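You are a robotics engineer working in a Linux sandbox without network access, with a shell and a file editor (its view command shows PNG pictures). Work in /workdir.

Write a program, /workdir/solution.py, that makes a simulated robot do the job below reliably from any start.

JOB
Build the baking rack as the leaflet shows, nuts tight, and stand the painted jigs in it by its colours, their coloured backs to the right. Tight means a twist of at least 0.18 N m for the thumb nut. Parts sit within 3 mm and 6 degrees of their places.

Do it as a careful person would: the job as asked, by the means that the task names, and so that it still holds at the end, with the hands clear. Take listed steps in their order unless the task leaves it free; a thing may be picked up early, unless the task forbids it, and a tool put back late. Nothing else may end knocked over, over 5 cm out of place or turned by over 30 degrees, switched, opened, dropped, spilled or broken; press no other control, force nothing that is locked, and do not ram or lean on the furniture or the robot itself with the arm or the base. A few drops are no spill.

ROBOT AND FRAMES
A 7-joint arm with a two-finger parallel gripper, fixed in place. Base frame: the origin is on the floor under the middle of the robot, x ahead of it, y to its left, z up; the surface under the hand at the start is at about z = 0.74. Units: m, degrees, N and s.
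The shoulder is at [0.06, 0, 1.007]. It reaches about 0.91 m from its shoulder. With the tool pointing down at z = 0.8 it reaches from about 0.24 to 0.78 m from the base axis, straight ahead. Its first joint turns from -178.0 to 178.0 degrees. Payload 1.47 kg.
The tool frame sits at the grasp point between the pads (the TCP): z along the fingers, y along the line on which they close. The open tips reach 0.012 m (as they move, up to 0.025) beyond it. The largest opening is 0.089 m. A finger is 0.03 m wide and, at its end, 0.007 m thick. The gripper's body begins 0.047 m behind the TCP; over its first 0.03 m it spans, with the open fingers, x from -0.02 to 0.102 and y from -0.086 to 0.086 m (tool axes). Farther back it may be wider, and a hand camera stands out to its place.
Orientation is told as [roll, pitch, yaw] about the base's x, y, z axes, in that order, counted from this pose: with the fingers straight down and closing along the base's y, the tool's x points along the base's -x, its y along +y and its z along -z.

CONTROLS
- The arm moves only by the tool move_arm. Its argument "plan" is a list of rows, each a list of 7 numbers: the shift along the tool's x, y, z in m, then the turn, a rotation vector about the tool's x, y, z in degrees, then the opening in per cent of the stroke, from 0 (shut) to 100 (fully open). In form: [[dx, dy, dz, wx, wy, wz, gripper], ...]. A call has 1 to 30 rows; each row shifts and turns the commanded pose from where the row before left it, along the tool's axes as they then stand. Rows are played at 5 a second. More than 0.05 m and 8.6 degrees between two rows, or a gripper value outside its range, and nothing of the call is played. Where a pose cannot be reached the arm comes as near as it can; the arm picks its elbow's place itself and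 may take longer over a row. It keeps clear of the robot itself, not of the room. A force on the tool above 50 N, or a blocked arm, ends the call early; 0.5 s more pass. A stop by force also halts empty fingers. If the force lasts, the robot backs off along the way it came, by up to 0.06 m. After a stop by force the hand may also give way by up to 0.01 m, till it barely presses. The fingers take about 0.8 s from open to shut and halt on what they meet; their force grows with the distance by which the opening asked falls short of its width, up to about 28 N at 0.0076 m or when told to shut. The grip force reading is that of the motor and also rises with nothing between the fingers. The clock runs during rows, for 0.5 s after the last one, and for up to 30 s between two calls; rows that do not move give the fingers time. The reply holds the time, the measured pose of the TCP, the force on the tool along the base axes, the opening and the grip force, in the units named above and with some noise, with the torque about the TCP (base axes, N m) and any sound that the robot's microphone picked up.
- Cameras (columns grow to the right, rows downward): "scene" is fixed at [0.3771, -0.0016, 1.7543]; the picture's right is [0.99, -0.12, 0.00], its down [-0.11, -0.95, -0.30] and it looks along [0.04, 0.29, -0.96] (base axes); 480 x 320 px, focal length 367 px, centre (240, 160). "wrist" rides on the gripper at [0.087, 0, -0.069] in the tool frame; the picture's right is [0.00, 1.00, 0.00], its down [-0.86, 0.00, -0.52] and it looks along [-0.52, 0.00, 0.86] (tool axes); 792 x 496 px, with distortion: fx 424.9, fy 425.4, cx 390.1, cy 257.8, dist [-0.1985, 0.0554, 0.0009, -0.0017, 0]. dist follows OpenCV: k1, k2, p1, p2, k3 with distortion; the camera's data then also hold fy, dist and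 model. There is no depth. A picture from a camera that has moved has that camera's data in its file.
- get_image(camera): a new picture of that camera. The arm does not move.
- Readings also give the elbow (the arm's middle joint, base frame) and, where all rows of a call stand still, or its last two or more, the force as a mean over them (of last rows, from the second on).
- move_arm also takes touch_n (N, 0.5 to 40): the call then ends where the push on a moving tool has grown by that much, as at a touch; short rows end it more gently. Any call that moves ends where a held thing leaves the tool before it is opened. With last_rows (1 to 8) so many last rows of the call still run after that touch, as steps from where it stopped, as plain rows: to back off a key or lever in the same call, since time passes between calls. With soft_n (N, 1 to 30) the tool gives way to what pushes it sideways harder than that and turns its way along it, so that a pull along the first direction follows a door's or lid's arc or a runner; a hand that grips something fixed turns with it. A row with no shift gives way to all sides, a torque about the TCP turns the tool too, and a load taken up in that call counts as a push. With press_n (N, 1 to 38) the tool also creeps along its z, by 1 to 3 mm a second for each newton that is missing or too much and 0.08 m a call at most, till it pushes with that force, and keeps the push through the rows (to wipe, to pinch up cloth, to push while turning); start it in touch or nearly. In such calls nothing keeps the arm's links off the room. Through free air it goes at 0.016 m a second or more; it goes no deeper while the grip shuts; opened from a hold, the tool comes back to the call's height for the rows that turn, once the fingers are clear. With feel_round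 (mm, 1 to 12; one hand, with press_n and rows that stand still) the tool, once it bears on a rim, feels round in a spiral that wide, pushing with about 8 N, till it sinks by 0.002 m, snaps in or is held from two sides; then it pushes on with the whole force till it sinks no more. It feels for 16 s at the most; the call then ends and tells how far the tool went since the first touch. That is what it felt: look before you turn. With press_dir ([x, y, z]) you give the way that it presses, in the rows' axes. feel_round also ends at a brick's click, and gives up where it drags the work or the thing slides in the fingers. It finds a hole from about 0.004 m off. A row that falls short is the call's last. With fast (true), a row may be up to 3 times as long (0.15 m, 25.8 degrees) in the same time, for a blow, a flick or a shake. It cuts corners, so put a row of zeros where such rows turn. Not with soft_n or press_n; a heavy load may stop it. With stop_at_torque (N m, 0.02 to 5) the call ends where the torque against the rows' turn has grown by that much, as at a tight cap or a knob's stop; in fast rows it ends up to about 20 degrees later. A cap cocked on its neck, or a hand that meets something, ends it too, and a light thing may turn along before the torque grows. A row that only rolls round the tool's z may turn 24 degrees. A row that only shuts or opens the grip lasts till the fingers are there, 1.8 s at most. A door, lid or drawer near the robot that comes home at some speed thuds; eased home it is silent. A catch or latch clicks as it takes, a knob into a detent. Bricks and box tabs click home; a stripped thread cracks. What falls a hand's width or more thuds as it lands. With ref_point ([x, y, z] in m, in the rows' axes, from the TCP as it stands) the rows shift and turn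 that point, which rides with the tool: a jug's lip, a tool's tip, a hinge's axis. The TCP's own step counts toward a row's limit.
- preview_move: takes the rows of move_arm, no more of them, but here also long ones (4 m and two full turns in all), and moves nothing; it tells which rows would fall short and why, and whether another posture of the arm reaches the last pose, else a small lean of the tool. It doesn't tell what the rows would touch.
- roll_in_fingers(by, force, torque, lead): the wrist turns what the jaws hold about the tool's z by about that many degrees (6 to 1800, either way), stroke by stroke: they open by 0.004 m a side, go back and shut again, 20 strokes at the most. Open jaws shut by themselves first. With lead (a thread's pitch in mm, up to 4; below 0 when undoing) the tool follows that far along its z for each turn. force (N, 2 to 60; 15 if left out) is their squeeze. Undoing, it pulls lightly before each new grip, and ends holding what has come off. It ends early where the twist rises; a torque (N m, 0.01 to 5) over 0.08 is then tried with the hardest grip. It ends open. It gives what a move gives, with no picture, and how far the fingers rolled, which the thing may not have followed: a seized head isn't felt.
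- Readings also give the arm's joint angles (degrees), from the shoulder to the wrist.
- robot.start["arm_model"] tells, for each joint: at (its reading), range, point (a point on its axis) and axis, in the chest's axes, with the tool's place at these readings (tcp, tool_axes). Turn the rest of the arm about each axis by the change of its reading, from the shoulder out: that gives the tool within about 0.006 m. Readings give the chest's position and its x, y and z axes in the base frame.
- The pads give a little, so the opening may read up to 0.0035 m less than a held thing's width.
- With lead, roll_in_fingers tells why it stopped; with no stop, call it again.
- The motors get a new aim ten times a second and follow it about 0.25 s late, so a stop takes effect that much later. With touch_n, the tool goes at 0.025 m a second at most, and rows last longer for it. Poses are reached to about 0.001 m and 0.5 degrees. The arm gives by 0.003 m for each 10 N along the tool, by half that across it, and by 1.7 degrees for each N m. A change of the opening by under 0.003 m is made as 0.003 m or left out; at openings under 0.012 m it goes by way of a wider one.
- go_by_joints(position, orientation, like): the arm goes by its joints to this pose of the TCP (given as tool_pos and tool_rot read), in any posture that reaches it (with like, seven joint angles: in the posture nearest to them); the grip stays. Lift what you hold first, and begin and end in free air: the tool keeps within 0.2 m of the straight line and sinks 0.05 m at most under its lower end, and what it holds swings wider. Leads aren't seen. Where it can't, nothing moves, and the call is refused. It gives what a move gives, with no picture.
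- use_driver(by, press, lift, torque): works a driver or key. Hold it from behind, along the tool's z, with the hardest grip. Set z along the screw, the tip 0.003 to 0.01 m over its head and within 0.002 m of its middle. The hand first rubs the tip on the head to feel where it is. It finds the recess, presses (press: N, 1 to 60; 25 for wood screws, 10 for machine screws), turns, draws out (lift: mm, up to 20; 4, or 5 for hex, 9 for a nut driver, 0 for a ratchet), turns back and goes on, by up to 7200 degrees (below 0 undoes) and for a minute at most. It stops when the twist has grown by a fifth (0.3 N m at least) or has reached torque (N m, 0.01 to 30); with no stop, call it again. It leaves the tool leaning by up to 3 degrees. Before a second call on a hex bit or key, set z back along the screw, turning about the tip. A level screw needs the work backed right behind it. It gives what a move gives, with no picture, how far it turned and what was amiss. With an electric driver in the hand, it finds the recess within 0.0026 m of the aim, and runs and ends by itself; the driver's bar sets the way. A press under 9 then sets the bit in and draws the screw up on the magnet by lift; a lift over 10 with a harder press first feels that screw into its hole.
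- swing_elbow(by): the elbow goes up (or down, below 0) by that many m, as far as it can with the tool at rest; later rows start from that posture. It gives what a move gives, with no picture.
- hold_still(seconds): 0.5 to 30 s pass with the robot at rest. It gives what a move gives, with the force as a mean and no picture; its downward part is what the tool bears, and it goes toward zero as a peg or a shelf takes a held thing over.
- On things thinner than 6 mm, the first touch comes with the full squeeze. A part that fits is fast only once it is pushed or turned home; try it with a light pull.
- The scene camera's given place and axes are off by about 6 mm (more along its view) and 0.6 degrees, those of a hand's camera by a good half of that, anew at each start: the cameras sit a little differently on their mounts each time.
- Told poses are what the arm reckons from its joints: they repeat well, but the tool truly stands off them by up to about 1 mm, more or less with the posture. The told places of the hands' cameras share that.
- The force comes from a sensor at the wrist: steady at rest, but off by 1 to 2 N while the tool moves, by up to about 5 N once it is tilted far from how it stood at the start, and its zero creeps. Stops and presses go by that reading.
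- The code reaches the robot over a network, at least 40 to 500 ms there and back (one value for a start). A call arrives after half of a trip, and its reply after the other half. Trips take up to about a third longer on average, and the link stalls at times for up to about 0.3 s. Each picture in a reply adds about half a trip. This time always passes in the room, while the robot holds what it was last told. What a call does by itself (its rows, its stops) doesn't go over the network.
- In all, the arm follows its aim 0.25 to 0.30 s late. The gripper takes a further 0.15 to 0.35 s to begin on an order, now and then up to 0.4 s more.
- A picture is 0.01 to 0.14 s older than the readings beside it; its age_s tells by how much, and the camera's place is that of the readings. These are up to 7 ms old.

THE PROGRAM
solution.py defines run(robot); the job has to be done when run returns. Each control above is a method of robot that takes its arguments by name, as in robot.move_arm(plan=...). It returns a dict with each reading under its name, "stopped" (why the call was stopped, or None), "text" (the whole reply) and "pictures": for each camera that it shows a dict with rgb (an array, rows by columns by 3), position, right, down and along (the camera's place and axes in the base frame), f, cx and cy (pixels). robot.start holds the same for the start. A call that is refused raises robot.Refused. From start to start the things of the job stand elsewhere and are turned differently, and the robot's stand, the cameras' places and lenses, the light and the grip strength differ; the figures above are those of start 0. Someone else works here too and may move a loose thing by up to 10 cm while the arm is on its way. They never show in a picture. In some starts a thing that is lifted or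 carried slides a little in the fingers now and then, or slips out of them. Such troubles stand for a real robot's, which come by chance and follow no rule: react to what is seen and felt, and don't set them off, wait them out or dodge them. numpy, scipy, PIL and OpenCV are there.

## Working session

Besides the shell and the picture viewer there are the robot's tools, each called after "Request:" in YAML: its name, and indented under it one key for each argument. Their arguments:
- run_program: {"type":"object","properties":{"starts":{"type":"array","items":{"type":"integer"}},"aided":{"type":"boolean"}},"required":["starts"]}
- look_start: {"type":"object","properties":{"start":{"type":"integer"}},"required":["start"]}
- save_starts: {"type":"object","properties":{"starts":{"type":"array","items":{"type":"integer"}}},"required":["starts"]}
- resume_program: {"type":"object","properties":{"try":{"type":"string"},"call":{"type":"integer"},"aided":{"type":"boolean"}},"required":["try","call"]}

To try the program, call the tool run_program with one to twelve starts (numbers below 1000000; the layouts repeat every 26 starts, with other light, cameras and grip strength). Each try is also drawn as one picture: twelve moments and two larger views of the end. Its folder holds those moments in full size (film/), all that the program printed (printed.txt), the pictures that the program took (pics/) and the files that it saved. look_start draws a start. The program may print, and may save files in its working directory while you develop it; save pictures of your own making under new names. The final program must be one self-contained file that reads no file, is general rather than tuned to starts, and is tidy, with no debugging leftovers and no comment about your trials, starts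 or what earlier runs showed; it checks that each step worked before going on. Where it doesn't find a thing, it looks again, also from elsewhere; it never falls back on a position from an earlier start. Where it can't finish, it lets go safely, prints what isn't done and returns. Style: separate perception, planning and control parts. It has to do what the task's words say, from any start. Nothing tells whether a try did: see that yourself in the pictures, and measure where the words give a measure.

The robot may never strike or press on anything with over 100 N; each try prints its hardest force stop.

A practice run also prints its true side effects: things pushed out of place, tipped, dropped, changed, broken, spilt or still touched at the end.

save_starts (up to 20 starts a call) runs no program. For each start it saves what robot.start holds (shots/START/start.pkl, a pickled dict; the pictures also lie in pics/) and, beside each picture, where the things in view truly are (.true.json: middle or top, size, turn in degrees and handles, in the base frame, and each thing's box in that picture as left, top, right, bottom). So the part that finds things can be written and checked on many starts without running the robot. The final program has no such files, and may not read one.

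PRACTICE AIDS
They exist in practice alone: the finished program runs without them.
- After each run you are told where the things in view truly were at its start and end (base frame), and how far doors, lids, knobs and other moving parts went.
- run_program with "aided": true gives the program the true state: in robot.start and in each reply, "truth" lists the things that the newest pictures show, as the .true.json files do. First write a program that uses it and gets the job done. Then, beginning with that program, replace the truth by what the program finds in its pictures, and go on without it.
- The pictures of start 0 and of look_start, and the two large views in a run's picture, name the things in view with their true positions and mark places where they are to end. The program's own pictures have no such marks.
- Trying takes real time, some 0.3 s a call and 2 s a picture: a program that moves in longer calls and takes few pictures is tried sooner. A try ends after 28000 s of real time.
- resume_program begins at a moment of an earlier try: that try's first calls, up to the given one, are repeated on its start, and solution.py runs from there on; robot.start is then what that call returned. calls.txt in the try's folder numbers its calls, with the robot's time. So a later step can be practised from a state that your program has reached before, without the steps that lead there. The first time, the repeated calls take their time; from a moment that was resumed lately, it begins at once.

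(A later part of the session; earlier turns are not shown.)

View /workdir/v/a.png

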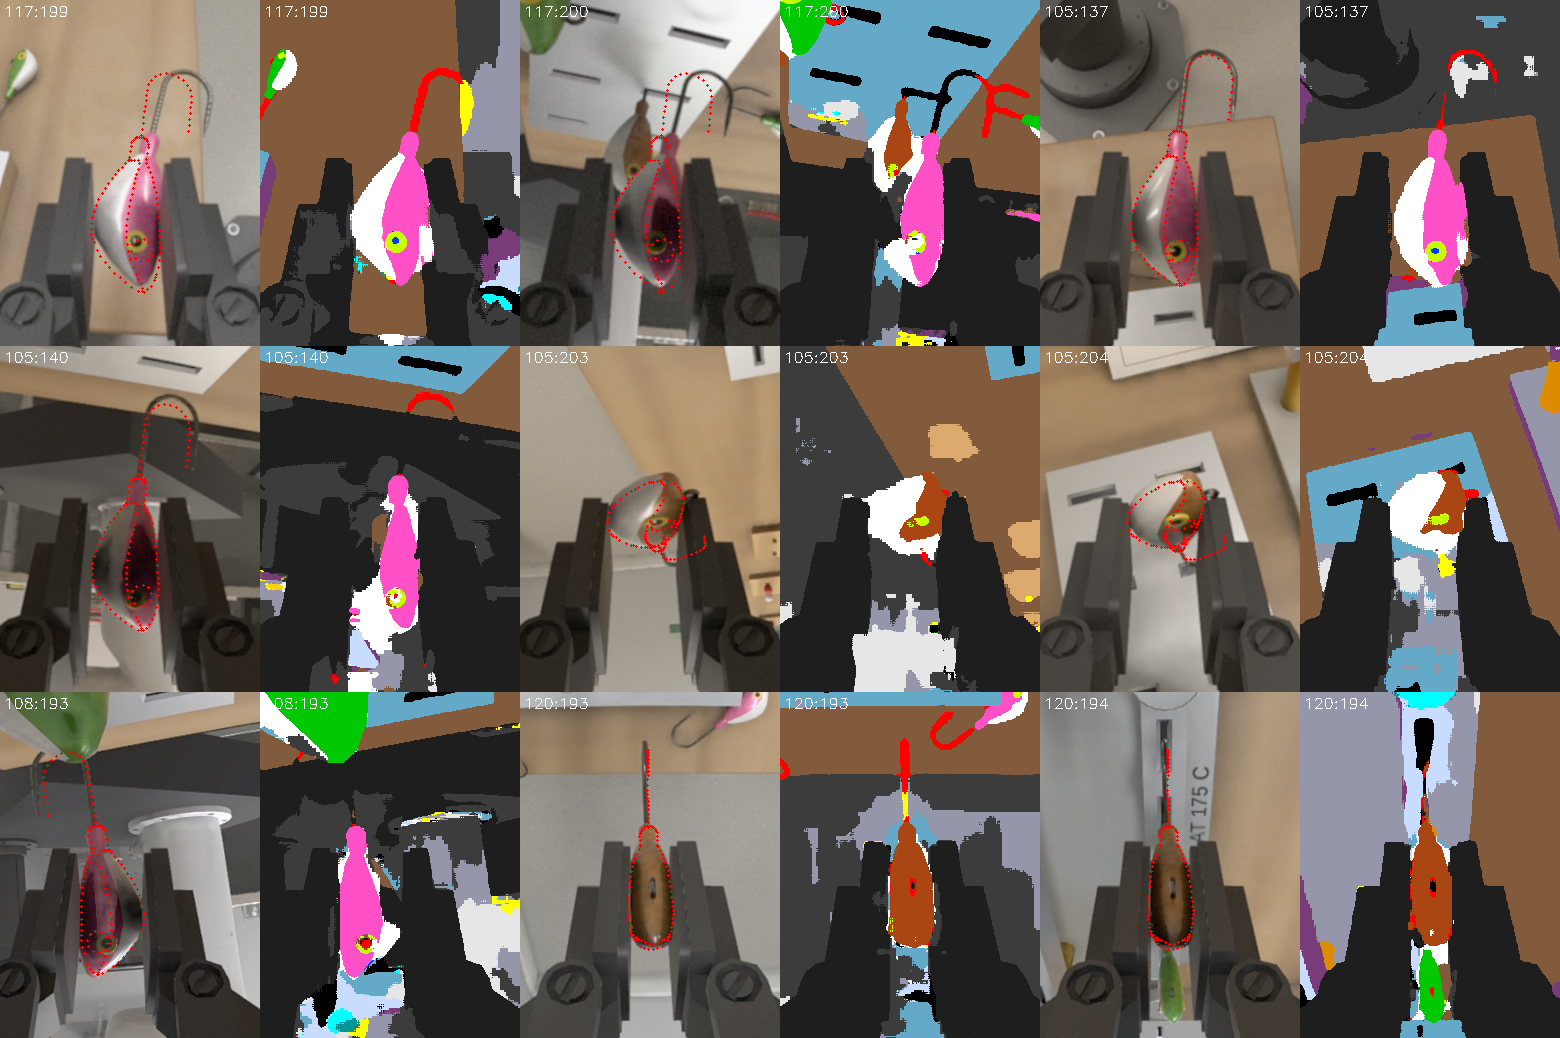

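```bash
cd /workdir; cat lab.log | tail -12; tail -1 train4.log; cat bg2.sh; cat train.py; ls data | sed -E 's/_[0-9]+\.npz//; s/^([a-z]*[0-9]*)_.*/\1/' | sort | uniq -c | sort -k1 -n -r | head; du -sh data
```

```text
18_40 176 94 94
18_29 488 140 140
18_41 515 140 140
21_86 120 97 74
21_87 115 78 0
21_90 121 91 0
21_101 115 97 0
21_93 105 97 0
21_84 105 90 15
22_105 242 140 137
22_108 320 140 106
22_121 211 140 104
250565 0.76 0.569 1.95
cd /workdir
for r in "$@"; do nice -n 15 python -c "import lab2;lab2.go('$r')"; done >> lab.log 2>&1
import os,sys
os.environ['OPENBLAS_NUM_THREADS']='1';os.environ['OMP_NUM_THREADS']='1'
import numpy as np,cv2,glob,pickle,time
cv2.setNumThreads(1)
from scipy.linalg.blas import sgemm
W_=(8,16,32,48,64);NC=22;HEAD=16;f4=np.float32
def prep(rgb):
    a=np.log(rgb.astype(f4)+16);l=a.mean(-1);return np.stack([(l-4.6)*1.5,(a[...,0]-a[...,2])*2-.5,(2*a[...,1]-a[...,0]-a[...,2])*3],-1)
def shapes():
    S={'c0':(27,W_[0])}
    for k in range(1,5): S[f'd{k}']=(4*W_[k-1],W_[k]);S[f'c{k}']=(9*W_[k],W_[k])
    for k in(3,2,1): S[f'u{k}']=(W_[k+1],W_[k]);S[f'e{k}']=(9*W_[k],W_[k])
    S['u0']=(W_[1],4*HEAD);S['s0']=(W_[0],HEAD);S['o']=(HEAD,NC);return S
def init():
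    r=np.random.default_rng(0);P={}
    for k,(a,b) in shapes().items(): P[k]=(r.normal(size=(a,b))*np.sqrt((.4 if k[0] in'ce' and k!='c0' else 1.2)/a)).astype(f4);P[k+'b']=np.zeros(b,f4)
    return P
def rows3(x):
    B,H,W,C=x.shape;p=np.zeros((H+2,B,W+2,C),f4);p[1:-1,:,1:-1]=x.transpose(1,0,2,3)
    return np.ascontiguousarray(np.lib.stride_tricks.as_strided(p,(H+2,B,W,3*C),p.strides)).reshape(-1,3*C)
def conv(x,w):
    B,H,W,C=x.shape;r=rows3(x);n=B*H*W;s=B*W;w=w.reshape(3,3*C,-1);o=r[:n]@w[0]
    for k in(1,2): sgemm(1.,w[k].T,r[k*s:k*s+n].T,1.,o.T,overwrite_c=1)
    return o.reshape(H,B,W,-1).transpose(1,0,2,3),r
def convb(g,w,r,need=True):
    B,H,W,D=g.shape;n=B*H*W;s=B*W;gt=np.ascontiguousarray(g.transpose(1,0,2,3)).reshape(n,D);gw=np.vstack([r[k*s:k*s+n].T@gt for k in range(3)])
    if not need: return None,gw
    return conv(g,np.ascontiguousarray(w.reshape(3,3,-1,D)[::-1,::-1].transpose(0,1,3,2)).reshape(9*D,-1))[0],gw
def s2d(x): B,H,W,C=x.shape;return x.reshape(B,H//2,2,W//2,2*C).transpose(0,1,3,2,4).reshape(B,H//2,W//2,4*C)
def d2s(x): B,H,W,C=x.shape;return x.reshape(B,H,W,2,C//2).transpose(0,1,3,2,4).reshape(B,2*H,2*W,C//4)
def mm(x,w): return (x.reshape(-1,x.shape[-1])@w).reshape(*x.shape[:-1],-1)
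def up(x): return x.repeat(2,1).repeat(2,2)
def down(g): g=g[:,::2]+g[:,1::2];return g[:,:,::2]+g[:,:,1::2]
def relu(x): return np.maximum(x,0,out=x)
def fl(x): return x.reshape(-1,x.shape[-1])
def csum(g): g=fl(g);return np.ones(len(g),f4)@g
def forward(P,x,sel=None):
    K={};y,K['rc0']=conv(x,P['c0']);a=[relu(np.ascontiguousarray(y)+P['c0b'])]
    def res(h,n):
        y,K['r'+n]=conv(h,P[n]);K['h'+n]=h;o=h+y;o+=P[n+'b'];K['o'+n]=relu(o);return o
    for k in range(1,5):
        K[f's{k}']=s2d(a[-1]);a.append(res(relu(mm(K[f's{k}'],P[f'd{k}'])+P[f'd{k}b']),f'c{k}'))
    b=a[4]
    for k in(3,2,1):
        K[f'b{k}']=b;b=res(relu(up(mm(b,P[f'u{k}'])+P[f'u{k}b'])+a[k]),f'e{k}')
    K['b0']=b;h=fl(d2s(mm(b,P['u0'])+P['u0b']));a0=fl(a[0])
    if sel is not None: h=h[sel];a0=a0[sel]
    h=relu(h+a0@P['s0']);K.update(a=a,h=h,a0=a0);return h@P['o']+P['ob'],K
def backward(P,K,g,sel):
    G={};a=K['a'];G['o']=K['h'].T@g;G['ob']=csum(g);g=(g@P['o'].T)*(K['h']>0);G['s0']=K['a0'].T@g;G['s0b']=0*P['s0b']
    full=np.zeros((a[0].size//W_[0],HEAD),f4);full[sel]=g;g0=g@P['s0'].T;g=s2d(full.reshape(*a[0].shape[:3],HEAD))
    G['u0']=fl(K['b0']).T@fl(g);G['u0b']=csum(g);g=mm(g,P['u0'].T);skip={}
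    def res(g,n):
        g=g*(K['o'+n]>0);gx,G[n]=convb(g,P[n],K['r'+n]);G[n+'b']=csum(g);g+=gx;g*=K['h'+n]>0;return g
    for k in(1,2,3):
        skip[k]=g=res(g,f'e{k}');g=down(g);G[f'u{k}']=fl(K[f'b{k}']).T@fl(g);G[f'u{k}b']=csum(g);g=mm(g,P[f'u{k}'].T)
    for k in(4,3,2,1):
        g=res(g+skip[k] if k<4 else g,f'c{k}');G[f'd{k}']=fl(K[f's{k}']).T@fl(g);G[f'd{k}b']=csum(g);g=np.ascontiguousarray(d2s(mm(g,P[f'd{k}'].T)))
    fl(g)[sel]+=g0;g*=a[0]>0;G['c0']=convb(g,P['c0'],K['rc0'],False)[1];G['c0b']=csum(g);return G
def predict(P,rgb):
    x=prep(np.pad(rgb,((0,0),(4,4),(0,0)),'edge'))[None];z=forward(P,x)[0].reshape(496,800,NC)[:,4:-4];z=np.exp(z-z.max(2,keepdims=True));return z/z.sum(2,keepdims=True)
SETS=np.zeros((256,NC),f4);SETS[np.arange(NC),np.arange(NC)]=1;SETS[22,:4]=1
CW=np.ones(256,f4);CW[[8,9,10,11,12,13,14,15,17,18,19,20]]=3;CW[16]=5;CW[255]=0
FOCUS={0:.3,1:.5,2:.5,3:.5,4:1,5:.7,6:1.3,7:.3,8:1,9:1.3,10:1.5,11:.5,12:1.5,13:.6,14:1.5,16:1,17:.5,18:1,19:.4,20:.4,21:.7,22:.9}
class Data:
    def __init__(s,files):
        s.f=files;s.r=np.random.default_rng();s.pool=[s.load() for _ in range(45)]
    def read(s):
        if s.r.random()<.003: s.f=glob.glob('data/*.npz')
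        job=s.r.random()<.6;fs=[f for f in s.f if ('/j' in f)==job]
        try: d=np.load(fs[s.r.integers(len(fs))]);return d['rgb'],d['lab']
        except Exception: return s.read()
    def load(s):
        rgb,lab=s.read();sub=lab[::3,::3];n=np.bincount(sub.ravel(),minlength=256)
        w=np.zeros(256)
        for k,v in FOCUS.items(): w[k]=v/(n[k]+40)
        p=np.cumsum(w[sub].ravel());i=np.searchsorted(p,s.r.random(200)*p[-1]);return rgb,lab,np.c_[i%sub.shape[1],i//sub.shape[1]]*3
    def crop(s,S):
        r=s.r;rgb,lab,pts=s.pool[r.integers(len(s.pool))];c=pts[r.integers(200)]+r.uniform(-.35,.35,2)*S
        if r.random()<.3:
            A=np.diag([r.choice([-1,1]),1.]) if r.random()<.6 else np.array([[0,r.choice([-1,1])],[r.choice([-1,1]),0.]]);c=np.floor(c)+.5
        else:
            a=r.uniform(0,6.283);sc=np.exp(r.uniform(-.5,.45));A=sc*np.array([[np.cos(a),-np.sin(a)],[np.sin(a),np.cos(a)]])@np.diag([r.choice([-1,1])*np.exp(r.normal()*.06),1])
        Mx=np.c_[A,c-A@[(S-1)/2,(S-1)/2]];x=cv2.warpAffine(rgb,Mx,(S,S),flags=cv2.INTER_CUBIC|16,borderMode=cv2.BORDER_REPLICATE).astype(f4);y=cv2.warpAffine(lab,Mx,(S,S),flags=cv2.INTER_NEAREST|16,borderValue=255)
        if r.random()<.35: x=cv2.GaussianBlur(x,(0,0),r.uniform(.4,1.2))
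        m=x.mean(2,keepdims=True);x=np.maximum(m+(x-m)*f4(r.uniform(.87,1.15)),0)
        x=((x/128)**f4(np.exp(r.normal()*.09)))*(128*np.exp(r.normal()*.2+r.normal(size=3)*[.04,.02,.05])).astype(f4)
        if r.random()<.5: x+=r.standard_normal((S,S,3 if r.random()<.5 else 1),f4)*f4(r.uniform(0,4))
        edge=cv2.morphologyEx(y,cv2.MORPH_GRADIENT,np.ones((5,5)))>0
        return prep(x.clip(0,255)),y,CW[y]*np.where(edge,f4(3),f4(1))
    def batch(s,B,S):
        if s.r.random()<.25: s.pool[s.r.integers(len(s.pool))]=s.load()
        return [np.array(v) for v in zip(*[s.crop(S) for _ in range(B)])]
def widen(O):
    P=init();S=shapes();Wo=(8,O['d1'].shape[1],O['d2'].shape[1],O['d3'].shape[1],O['d4'].shape[1])
    if Wo==W_: return O
    for k,(a,b) in S.items():
        t=9 if k[0] in 'ce' and k!='c0' else 4 if k[0]=='d' else 1
        n=P[k].reshape(t,a//t,b);o=O[k].reshape(t,-1,O[k].shape[1]);n[:,:,:o.shape[2]]=0;n[:,:o.shape[1],:o.shape[2]]=o;n[:,:,o.shape[2]:]*=.6;P[k+'b'][:len(O[k+'b'])]=O[k+'b']
    return P
if __name__=='__main__':
    import mmap
    out,steps,lr0=sys.argv[1],float(sys.argv[2]),float(sys.argv[3]);P=widen(pickle.load(open(sys.argv[4],'rb')))
    N=sum(v.size for v in P.values());print(N);buf=np.frombuffer(mmap.mmap(-1,4*N+4),f4);at=1
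    for k in P: v=buf[at:at+P[k].size].reshape(P[k].shape);v[:]=P[k];P[k]=v;at+=v.size
    main=os.fork()>0
    D=Data(sorted(glob.glob('data/*.npz')));m={k:0*v for k,v in P.items()};v2={k:0*v for k,v in P.items()};it=0;acc=[];last=time.time();E={k:v.copy() for k,v in P.items()}
    while (f:=buf[0]/steps)<1:
        x,y,w=D.batch(3,128);y=y.ravel();w=w.ravel();pr=np.minimum(1,w*.1);sel=np.where(D.r.random(len(w),f4)<pr)[0];ws=(w[sel]/pr[sel]);ws/=ws.sum()
        z,K=forward(P,x,sel);p=np.exp(z-z.max(1,keepdims=True));p/=p.sum(1,keepdims=True);q=p*SETS[y[sel]]+f4(1e-12)*SETS[y[sel]];sq=q.sum(1,keepdims=True)
        G=backward(P,K,(p-q/sq)*ws[:,None],sel);it+=1;buf[0]+=1;acc.append(-(np.log(sq[:,0])*ws).sum())
        gn=np.sqrt(sum((g*g).sum() for g in G.values()));cl=min(1,1.5/gn);lr=lr0*min(1,it/200)*(min(1,(1-f)/.6)*.99+.01)
        if not np.isfinite(gn): continue
        for k in P:
            g=G[k]*cl;m[k]+=.1*(g-m[k]);v2[k]+=.01*(g*g-v2[k]);P[k]-=(lr*(m[k]/(np.sqrt(v2[k]/(1-.99**it))+1e-7)+.02*P[k])).astype(f4)
            if main and it%4==0: E[k]+=f4(.008)*(P[k]-E[k])
        if main and time.time()-last>300: last=time.time();print(int(buf[0]),round(float(f),2),np.mean(acc).round(4),round(float(gn),2),flush=True);acc=[];pickle.dump(E,open(out,'wb'));pickle.dump({k:v.copy() for k,v in P.items()},open('raw.pkl','wb'))
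    if main: pickle.dump(E,open(out,'wb'));print('done',buf[0],np.mean(acc))
    914 j20
    687 j18
    421 j22
     89 j21
     20 7
     20 4
     20 25
     20 24
     20 23
     20 22
2.3G	data
```

```bash
cd /workdir; tail -3 train4.log; tail -3 lab.log; ps aux | grep -E "train|lab2|bg2" | grep -v grep | head; wc -l src/*; free -m
```

```text
241238 0.73 0.5858 2.09
247394 0.75 0.5574 8.68
250565 0.76 0.569 1.95
22_105 242 140 137
22_108 320 140 106
22_121 211 140 104
agent    11818  0.0  0.1   5260  4100 ?        S    00:06   0:00 bash bg2.sh 22_105 22_108 22_121 22_120 22_104 22_117 22_114 22_118 22_122 22_109 22_107 22_113
    23 src/00_head.py
    95 src/10_geometry.py
   325 src/20_shapes.py
    75 src/30_labeller.py
   240 src/35_views.py
   234 src/40_search.py
   239 src/45_scene.py
   287 src/50_reach.py
   442 src/55_grasps.py
   302 src/57_moves.py
    81 src/60_arm.py
   124 src/65_looking.py
   294 src/70_worker.py
   100 src/80_job.py
  2861 total
               total        used        free      shared  buff/cache   available
Mem:            3984         806        1426          13        1995        3178
Swap:              0           0           0
```

```bash
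cd /workdir; cat src/40_search.py src/45_scene.py
```

```text
# ======================================================================================
# Perception: finding things
# ======================================================================================

NOMINAL_TABLE_HEIGHT = 0.74
GOOD_FIT = 0.35                                   # the least quality of a fit that counts as found


class PlanMap:
    """How far the views agree that a level plane shows some labels: from -1 (no) to 1 (yes)."""

    CELL = 4 * MM

    def __init__(self, views, labels, height, centre, radius, against=-1):
        steps = np.arange(-radius, radius, self.CELL)
        self.origin = np.array([centre[0] - radius, centre[1] - radius, height])
        points = self.origin + np.dstack([*np.meshgrid(steps + radius, steps + radius),
                                          np.zeros((len(steps),) * 2)])
        total = weights = 0
        for view in views:
            pixels, seen = view.unhidden(points)
            shown = view.label_at(pixels)
            seen &= shown & (labels | against) != 0
            total = total + seen * np.where(shown & labels, 1, -1)
            weights = weights + seen
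        self.values = (total / (weights + 0.1)).astype(np.float32)

    def at(self, points):
        cells = np.clip(np.round((points - self.origin) / self.CELL).astype(int), 0, len(self.values) - 1)
        return self.values[cells[..., 1], cells[..., 0]]

    def take_rectangle(self, length, width):
        """The pose and score of the best rectangle of that size, which then leaves the map."""
        size, best = len(self.values), (-np.inf,)
        inner = tuple(int(side / self.CELL / 2) * 2 + 1 for side in (length, width))
        outer = (inner[0] + 4, inner[1] + 4)
        for yaw in np.arange(0, 180, 3.0):
            turn = cv2.getRotationMatrix2D((size / 2, size / 2), yaw, 1)
            turned = cv2.warpAffine(self.values, turn, (size, size))
            inside, both = (cv2.boxFilter(turned, -1, box, normalize=False) for box in (inner, outer))
            scores = inside / np.prod(inner) - 0.3 * (both - inside) / (np.prod(outer) - np.prod(inner))
            _, score, _, at = cv2.minMaxLoc(scores)
            if score > best[0]:
                best = score, yaw, cv2.invertAffineTransform(turn) @ (*at, 1)
        score, yaw, at = best
        corners = cv2.boxPoints((tuple(at), inner, yaw))
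        cv2.fillConvexPoly(self.values, np.round(corners).astype(np.int32), -0.5)
        return flat_pose(*(self.origin + self.CELL * np.append(at, 0)), yaw), score


# The labels, height, length and width of the top by which a large thing is found.
TOPS = {STAND: (PLATE | STUD, 0.008, 0.25, 0.125), BAR: (BAR_TOP | HOLE, 0.028, 0.236, 0.018),
        HOLDER: (HOLDER_TOP | HOLE, 0.03, 0.22, 0.086), PEG_BOARD: (WOOD, 0.012, 0.229, 0.106),
        OTHER_BOARD: (WOOD, 0.012, 0.251, 0.128), LEAFLET: (PAPER, 0.005, 0.42, 0.04),
        FALLEN_BAR: (BRIGHT_METAL | PLATE, 0.018, 0.19, 0.028)}


def find_large(views, shape, table, centre, radius, tries=2):
    """The places of this shape on the table within `radius` of `centre`, the likeliest first."""
    labels, height, length, width = TOPS[shape]
    plan = PlanMap(views, labels, table + height, centre, radius + length / 2)
    found = []
    for _ in range(tries):
        top, score = plan.take_rectangle(length, width)
        if score < 0.2:
            break
        foot = shifted(top, -height * Z)
        turns = (0, 180) if shape in (STAND, LEAFLET, FALLEN_BAR) else (0,) if shape is BAR else (90,)
        lead = -0.02 * Y if shape is LEAFLET else np.zeros(3)
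        fits = [fit(views, shape, foot @ pose(rot(Z, turn)) @ pose(p=lead), LEVEL, (16, 10, 6, 4, 3))
                for turn in turns]
        place, evidence = max(fits, key=lambda result: result[1].support)
        if distance(place[:2, 3], centre[:2]) < radius:
            found.append((score + evidence.quality, Thing(shape, place, views=views[:1], quality=evidence.quality)))
    return [thing for _, thing in sorted(found, key=lambda pair: -pair[0])]


def match_faces(views, shape, turns, places, blocks):
    """For many poses at once: how much of the surface falls on pixels with its labels."""
    points = np.einsum("nij,kj->nki", turns, shape.marks) + places[:, None]
    normals = np.einsum("nij,kj->nki", turns, shape.mark_normals)
    scores = np.zeros(len(turns))
    for view in views:
        if view.unhidden(places[:1], blocks)[1][0]:
            pixels, seen = view.project(points)
            labels = view.label_at(pixels)
            worth = np.select([labels & shape.mark_labels != 0, labels & (shape.body | FINGER) != 0],
                              [1, 0.1], -1)
            facing = np.maximum(normals @ unit(view.eye - places[0]), 0)
            scores += (worth * facing * seen).sum(axis=1)
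    return scores


def search_pose(views, shape, point, blocks, seats):
    """Finds the pose of a small part of which only a point within it is known.

    `seats` are the poses in which jigs stand in slots."""
    rng = np.random.default_rng(0)
    anchor = JIG_HEAD if shape is JIG else np.zeros(3)
    turns = Rotation.random(700 if shape is JIG else 250, rng).as_matrix()
    anchors = np.tile(point, (len(turns), 1))
    if shape is LONG_SPACER:
        anchors[1:] += turns[1:, :, 2] * rng.uniform(-0.02, 0.02, (len(turns) - 1, 1))
    for spread in (1, 0.7, 0.45, 0.3, 0):
        scores = match_faces(views[:4], shape, turns, anchors - turns @ anchor, blocks)
        best = []
        for k in np.argsort(-scores)[:200]:
            axes = slice(None) if shape is JIG else slice(2, 3)
            if all(np.abs(turns[k] - turns[j])[:, axes].max() > 0.25 for j in best):
                best.append(k)
            if len(best) == 8:
                break
        if spread:
            jitter = rng.normal(size=(len(best), 40, 6)) * spread
            jitter[:, 0] = 0
            anchors = (anchors[best, None] + 3.5 * MM * jitter[..., :3]).reshape(-1, 3)
            turns = (Rotation.from_rotvec(0.25 * jitter[..., 3:].reshape(-1, 3)).as_matrix()
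                     @ np.repeat(turns[best], 40, axis=0))
    fits = [fit(views, shape, pose(turns[k], anchors[k] - turns[k] @ anchor), blocks=blocks)
            for k in best[:3]]
    fits += [fit(views, shape, seat, trust(2 * MM, 5), blocks=blocks) for seat in seats
             if shape is JIG and distance(apply(seat, JIG_HEAD), point) < 0.018]
    return max(fits, key=lambda result: result[1].support)


def nearest_views(views, point, blocks, count=6):
    """Views that show the point from near by, and from different sides."""
    left, chosen = [view for view in views if view.unhidden(point[None], blocks)[1][0]], []

    def cost(view):
        apart = min((angle_between(view.eye - point, other.eye - point) for other in chosen), default=25)
        return distance(view.eye, point) + 0.008 * max(0, 25 - apart)

    while left and len(chosen) < count:
        left.sort(key=cost)
        chosen.append(left.pop(0))
    return chosen


def give_depth(views, point):
    """Whether the views see the point from sides that differ enough to tell how far away it is."""
    return any(angle_between(first.eye - point, second.eye - point) > 15
               for first, second in itertools.combinations(views, 2))


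def jig_colour(views, place):
    points = apply(place, JIG.marks[JIG.mark_labels == PAINT])
    labels = np.concatenate([view.label_at(view.project(points)[0]) for view in views])
    return max(COLOURS, key=lambda name: np.count_nonzero(labels == COLOURS[name]))


def share_showing(labels, views, part, blocks):
    """The share of the part's visible surface at whose place the views show one of the labels."""
    points, normals = apply(part.pose, part.shape.marks), part.shape.mark_normals @ part.pose[:3, :3].T
    showing = total = 0
    for view in views:
        pixels, seen = view.unhidden(points, blocks)
        seen &= normals @ unit(view.eye - part.centre) > 0.3
        showing += np.count_nonzero(view.label_at(pixels[seen]) & labels)
        total += np.count_nonzero(seen)
    return showing / (total + 5)


def cover(mask, view, thing):
    """Marks the pixels that a small part accounts for."""
    pixels, seen = view.project(apply(thing.pose, thing.shape.points[::2]))
    if seen.any():
        hull = cv2.convexHull(np.round(pixels).astype(np.int32))
        cv2.fillConvexPoly(mask, hull, 1)
        cv2.polylines(mask, [hull], True, 1, 5)


KINDS = ((BRASS | BRASS_END, (LONG_SPACER, SHORT_SPACER)), (KNURL | NUT_TOP, (NUT,)),
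         (PAINT | BELLY | EYE, (JIG,)))


def unexplained(view, labels, things):
    """Per pixel: 1 where it shows the labels, -1 where not, 0 where a known small part is."""
    known = np.zeros(view.labels.shape[1:], np.uint8)
    for thing in things:
        if thing.shape in SMALL_PARTS:
            cover(known, view, thing)
    region = cv2.morphologyEx(view.region(labels), cv2.MORPH_CLOSE, np.ones((9, 9), np.uint8))
    return np.where(known, 0, 2 * region.astype(np.int8) - 1).astype(np.int8)


def blob_rays(view, votes, table):
    """Points at all likely heights on the rays through the unexplained blobs of one view."""
    solid = cv2.morphologyEx((votes > 0).astype(np.uint8), cv2.MORPH_OPEN, np.ones((5, 5), np.uint8))
    _, _, stats, centroids = cv2.connectedComponentsWithStats(solid)
    heights = table + np.arange(0.005, 0.115, 0.003)
    rays = [view.pose[:3, :3] @ view.camera.ray(centroid)
            for centroid, area in zip(centroids[1:], stats[1:, cv2.CC_STAT_AREA]) if area > 60]
    return [view.eye + ray * ((heights - view.eye[2]) / ray[2])[:, None] for ray in rays if ray[2] < 0]


def discover(views, things, wanted, table, allowed, seats):
    """The parts of the wanted shapes that are not yet among `things`; `allowed` tests their places."""
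    blocks = Blocks(thing for thing in things if thing.shape not in SMALL_PARTS)
    found = []
    for labels, shapes in KINDS:
        refuted = []
        for _ in range(30 if set(shapes) & set(wanted) else 0):
            votes = [unexplained(view, labels, things + found) for view in views]
            rays = [ray for view, vote in zip(views, votes) for ray in blob_rays(view, vote, table)]
            if not rays:
                break
            points = np.vstack(rays)
            ayes = noes = 0
            for view, vote in zip(views, votes):
                pixels, seen = view.unhidden(points, blocks)
                soft = cv2.blur(vote.astype(np.float32), (13, 13))
                value = seen * cv2.remap(soft, pixels[None].astype(np.float32), None, 0)[0]
                ayes, noes = ayes + np.maximum(value, 0), noes + np.maximum(-value, 0)
            scores = np.where(allowed(points) & (ayes > 1.2), (ayes - 2 * noes) / (ayes + noes + 1), 0)
            for point in refuted:
                scores[np.linalg.norm(points - point, axis=1) < 0.015] = 0
            if scores.max() < 0.15:
                break
            point = points[scores.argmax()]
            near = nearest_views(views, point, blocks)
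            fits = [(shape, *search_pose(near, shape, point, blocks, seats)) for shape in shapes]
            shape, place, evidence = max(fits, key=lambda result: result[2].support)
            thing = Thing(shape, place, jig_colour(near, place) if shape is JIG else "", near, evidence.quality)
            apart = all(distance(thing.centre, other.centre) > 0.008 for other in things + found
                        if other.shape in SMALL_PARTS)
            filled = give_depth(near, point) and share_showing(shape.body, near, thing, blocks) > 0.8
            if evidence.quality > GOOD_FIT - 0.17 * filled and apart:
                found.append(thing)
            else:
                refuted.append(point)
    return found


# ======================================================================================
# Perception: the scene
# ======================================================================================

PART_COUNTS = {BAR: 2, LONG_SPACER: 2, SHORT_SPACER: 2, NUT: 4, JIG: 10}
BACKGROUND = FLOOR | TABLE | WOOD | PAPER | PLATE | BRIGHT_METAL | FLANK
ON_THE_TABLE = trust((2 * MM, 2 * MM, 0.1 * MM), (0.02, 0.02, 1))
RESTING = trust((6 * MM, 6 * MM, 0.01 * MM), (0.01, 0.01, 10))
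FAR_ON_THE_TABLE = trust((15 * MM, 15 * MM, 0.1 * MM), (0.02, 0.02, 10))


def find_hold(view, shape, hold):
    """The tool's pose in the frame of the part that it holds, and how well the picture bears it out."""
    axes, pivot = view.tool[:3, :3], view.tool @ pose(p=0.015 * Z)
    snug, slack = trust((0.5 * MM, 0.3 * MM, 0.5 * MM), (0.4, 1, 0.6), axes), trust((3 * MM, 0.3 * MM, 4 * MM), (1, 12, 1), axes)
    holds = [hold, on_facet(hold, -facet_of(hold))] if shape is JIG and by_the_edges(hold) else [hold]
    starts = [view.tool @ inverse(each) for each in holds]
    place, evidence = fit([view], shape, starts[0], snug, (6, 4, 3))
    to_beat = max(evidence.quality + 0.08, GOOD_FIT + 0.1)
    for (turn, slide), start in itertools.product(((0, 0), (0, 5), (15, 0), (-15, 0)), starts):
        slid = shifted(pivot @ pose(rot(Y, turn)) @ inverse(pivot) @ start, -slide * MM * Z)
        other = fit([view], shape, slid, slack, (20, 14, 9, 6, 4, 3))
        if other[1].quality > to_beat:
            (place, evidence), to_beat = other, other[1].quality + 0.03
    return inverse(place) @ view.tool if evidence.quality > GOOD_FIT else hold, evidence.quality


class Scene:
    """Where all things are, as far as the pictures have shown."""

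    def __init__(self, camera, robot):
        self.camera, self.robot = camera, robot
        self.table = NOMINAL_TABLE_HEIGHT
        self.things, self.stand, self.table_map = [], None, None
        self.lost = 0                             # how many parts the last search did not find

    def all(self, *shapes):
        return [thing for thing in self.things if thing.shape in shapes]

    def others(self, *things):
        return [thing for thing in self.things if thing not in things]

    def missing(self):
        return (sum(max(0, count - len(self.all(shape))) for shape, count in PART_COUNTS.items())
                - len(self.all(FALLEN_BAR)))

    def on_table(self, points):
        return self.table_map.at(points) > 0.018

    def in_work_area(self, points):
        inside = (self.table_map.at(points) > -0.02) & (np.linalg.norm(points - self.stand.centre, axis=-1) < 0.48)
        for board in self.all(OTHER_BOARD):
            inside &= (np.abs(apply(inverse(board.pose), points))[..., :2] > (0.064, 0.125)).any(axis=-1)
        for leaflet in self.all(LEAFLET):
            x, y, z = np.moveaxis(apply(inverse(leaflet.pose), points), -1, 0)
            inside &= (np.abs(x) > 0.21) | (y < 0.577 * z - 0.003)
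        return inside

    # ---- the first survey

    def find_stand(self, views, centre, radius):
        stands = [stand for stand in find_large(views, STAND, self.table, centre, radius) if stand.quality > 0.05]
        if stands:
            self.things, self.stand = stands[:1], stands[0]
        return bool(stands)

    def find_furniture(self, views):
        """Finds the large things round the stand, and with them the camera's true place."""
        def find(shape, tries, radius=0.42):
            return find_large(views, shape, self.table, self.stand.centre, radius, tries)

        exact = [self.stand] + find(HOLDER, 1) + [bar for bar in find(BAR, 3) if bar.quality > 0.1][:2]
        calibrate(self.camera, views, exact, (8, 6, 4, 3, 3))
        self.table = float(np.mean([thing.pose[2, 3] for thing in exact]))
        boards = sorted(find(PEG_BOARD, 2, 0.55), key=lambda board: distance(board.centre, self.stand.centre))
        for board in boards[1:]:
            board.shape = OTHER_BOARD
            board.pose = fit(views, OTHER_BOARD, board.pose, LEVEL, (16, 10, 6))[0]
        leaflets = [leaflet for leaflet in find(LEAFLET, 2, 0.8) if
                    leaflet.pose[:3, 1] @ unit(self.stand.centre - self.robot) > 0.5]
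        self.things = exact + boards + leaflets
        self.map_table(views)

    def map_table(self, views):
        """Maps how far each spot lies inside the table's edge."""
        plan = PlanMap(views, TABLE | WOOD, self.table, self.stand.centre, 0.55, FLOOR | PLATE | FINGER)
        wood = cv2.morphologyEx(np.uint8(plan.values > 0.3), cv2.MORPH_OPEN, np.ones((3, 3), np.uint8))
        _, parts, stats, _ = cv2.connectedComponentsWithStats(wood)
        largest = parts == 1 + stats[1:, cv2.CC_STAT_AREA].argmax()
        top = cv2.fillConvexPoly(np.zeros_like(wood), cv2.convexHull(cv2.findNonZero(np.uint8(largest))), 1)
        inward, outward = (cv2.distanceTransform(mask, cv2.DIST_L2, 5) for mask in (top, 1 - top))
        plan.values = (inward - outward) * plan.CELL
        self.table_map = plan

    # ---- keeping up with changes

    def update(self, views, held=None):
        """Brings the things into line with new views. Tells whether one of them had moved or gone."""
        changed = False
        for thing in self.others(held):
            if thing.shape in (STAND, HOLDER, *BARS) and not thing.built_in:
                changed |= self.follow_large(thing, views)
        for part in self.others(held):
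            if part.shape in SMALL_PARTS and not part.built_in:
                changed |= self.follow_part(part, views)
        if len(views) > 1:
            self.look_for_more(views)
        return changed

    def look_for_more(self, views):
        for shape in BARS:
            if len(self.all(*BARS)) < PART_COUNTS[BAR]:
                for bar in find_large(views, shape, self.table, self.stand.centre, 0.42, 4):
                    if bar.quality > GOOD_FIT and all(distance(bar.centre, other.centre) > 0.015
                                                      for other in self.all(*BARS)):
                        self.things.append(bar)
        shapes = [shape for shape in SMALL_PARTS if len(self.all(shape)) < PART_COUNTS[shape]]
        for part in discover(views, self.things, shapes, self.table, self.in_work_area, self.seats()):
            self.settle(part)
            self.things.append(part)

    def move_large(self, thing, place):
        """Moves a large thing, and with the stand all that is built onto it."""
        motion = place @ inverse(thing.pose)
        for rider in self.things:
            if rider is thing or (rider.built_in and thing is self.stand):
                rider.pose = rigid(motion @ rider.pose)

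    def follow_large(self, thing, views):
        bars = [bar for bar in self.all(BAR) if bar.built_in and thing is self.stand]
        riders = [(BAR, inverse(thing.pose) @ bar.pose) for bar in bars]
        blocks = Blocks(self.others(thing))
        lifted = thing.shape in BARS and (thing.pose[2, 3] > self.table + 2 * MM or not thing.views)

        def refit(start, prior, reaches):
            return fit(views, thing.shape, start, trust(3 * MM, 2) if lifted else prior, reaches, blocks, riders)

        place, evidence = refit(thing.pose, ON_THE_TABLE, (8, 5, 3, 3))
        if evidence.seen < 60:
            return False
        if evidence.quality < GOOD_FIT:
            starts = [thing.pose]
            if len(views) > 1:
                starts += [found.pose for found in find_large(views, thing.shape, self.table, thing.centre, 0.13)
                           if all(distance(found.centre, other.centre) > 0.015 for other in self.others(thing))]
            far = max((refit(start, FAR_ON_THE_TABLE, (24, 16, 10, 6, 4, 3)) for start in starts),
                      key=lambda result: result[1].quality)
            if far[1].quality > max(GOOD_FIT, evidence.quality + 0.25):
                place, evidence = far
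        thing.quality = evidence.quality
        if evidence.quality < GOOD_FIT:
            if thing.shape in BARS and evidence.quality < 0 and len(views) > 1:
                self.things.remove(thing)
            return evidence.quality < -0.1
        if place[2, 3] < self.table + 2 * MM and place[2, 2] > 0.998:
            place = level(place, place[2, 3])
        rim = thing.skin[::50]
        moved = np.linalg.norm(apply(place @ inverse(thing.pose), rim) - rim, axis=1).max()
        self.move_large(thing, place)
        thing.views = views[:1]
        return moved > 3 * MM

    def follow_part(self, part, views):
        blocks = Blocks(self.others(part))
        before = part.centre
        showing = [view for view in nearest_views(views, before, blocks, 4) if distance(view.eye, before) < 0.45]
        if not give_depth(showing, before):
            showing = [view for view in showing if distance(view.eye, before) < 0.3]
        if not showing:
            return False
        together = nearest_views(showing + part.views, part.centre, None, 4)

        def refit(some, reaches):
            return fit(some, part.shape, part.pose, LOOSELY if give_depth(some, before) else SAME_HEIGHT, reaches, blocks)

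        place, _ = refit(together, (7, 5, 3, 3))
        agreed = fit(showing, part.shape, place, reaches=(3,), blocks=blocks)[1]
        fresh, alone = place, agreed
        if agreed.quality < 0.65 and len(together) > len(showing):
            fresh, alone = refit(showing, (14, 9, 6, 4, 3))
        if alone.quality < GOOD_FIT + 0.1 and give_depth(showing, before):
            fresh, alone = max((fresh, alone), search_pose(showing, part.shape, part.centre, blocks, self.seats()),
                               key=lambda result: result[1].quality - 0.1 * (result[1] is not alone))
        apart = all(distance(replace(part, pose=fresh).centre, other.centre) > 0.008
                    for other in self.others(part) if other.shape in SMALL_PARTS)
        if agreed.quality > max(GOOD_FIT, alone.quality - 0.15):
            part.pose, part.views, part.quality = place, together, agreed.quality
        elif alone.quality > GOOD_FIT + 0.1 and alone.seen > 25 and apart:
            part.pose, part.views, part.quality = fresh, showing, alone.quality
        elif len(views) > 1 and share_showing(BACKGROUND, showing, part, blocks) > 0.35:
            self.things.remove(part)
            return True
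        else:
            part.views, part.quality = part.views or showing, agreed.quality
        if part.shape is JIG and len(part.views) > 1 and part.quality > GOOD_FIT:
            part.colour = jig_colour(part.views, part.pose)
        self.settle(part)
        return distance(before, part.centre) > 3 * MM

    def slots(self):
        """The mouths of all slots, each way round, with the thing that they are in."""
        mouths = [(holder, (x, y, HOLDER_HEIGHT)) for holder in self.all(HOLDER) for x, y in HOLDER_SLOTS]
        mouths += [(bar, (x, 0, BAR_HEIGHT)) for bar in self.all(BAR) for x in BAR_SLOTS]
        return [(base, pose(rot(Z, turn), np.array(at) * MM)) for base, at in mouths for turn in (0, 180)]

    def seats(self):
        return [base.pose @ mouth @ JIG_IN_SLOT for base, mouth in self.slots()]

    def ground_under(self, part):
        ground = self.table
        for thing in self.others(part):
            if thing.shape not in (*SMALL_PARTS, LEAFLET):
                for place, half in thing.shape.boxes:
                    local = apply(inverse(thing.pose @ place), part.centre)
                    if (np.abs(local[:2]) < half[:2]).all() and local[2] > half[2]:
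                        ground = max(ground, part.centre[2] - local[2] + half[2])
        return ground

    def settle(self, part):
        """A part that nearly rests on a level top, or stands in a slot, is taken to do so exactly."""
        ground, axis = self.ground_under(part), part.pose[:3, 2]
        if part.shape is not JIG:
            lying = part.shape is not NUT and abs(axis[2]) < 0.35
            resting = Z * np.sign(axis[2]) if abs(axis[2]) > 0.95 else unit(axis * (1, 1, 0)) if lying else axis
            rest = pose(turn_onto(axis, resting) @ part.pose[:3, :3], part.pose[:3, 3])
            gap = apply(rest, part.shape.skin)[:, 2].min() - ground
            if abs(gap) < 4 * MM:
                blocks = Blocks(self.others(part))
                rest, resting_fit = fit(part.views, part.shape, shifted(rest, -gap * Z), RESTING, (6, 4, 3), blocks)
                free_fit = fit(part.views, part.shape, part.pose, reaches=(3,), blocks=blocks)[1]
                if resting_fit.quality > free_fit.quality - 0.15 or angle_between(axis, resting) < 5:
                    part.pose = rest
        elif axis[2] > 0.9:
            for seat in self.seats():
                if distance(apply(seat, JIG_HEAD), part.centre) < 8 * MM and turn_between(seat, part.pose) < 40:
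                    turn = turn_onto(seat[:3, 2], axis) @ seat[:3, :3]
                    part.pose = pose(turn, part.centre - turn @ JIG_HEAD)
        elif 0 < (sunk := ground - part.skin[:, 2].min()) < 3 * MM:
            part.pose = shifted(part.pose, sunk * Z)
```

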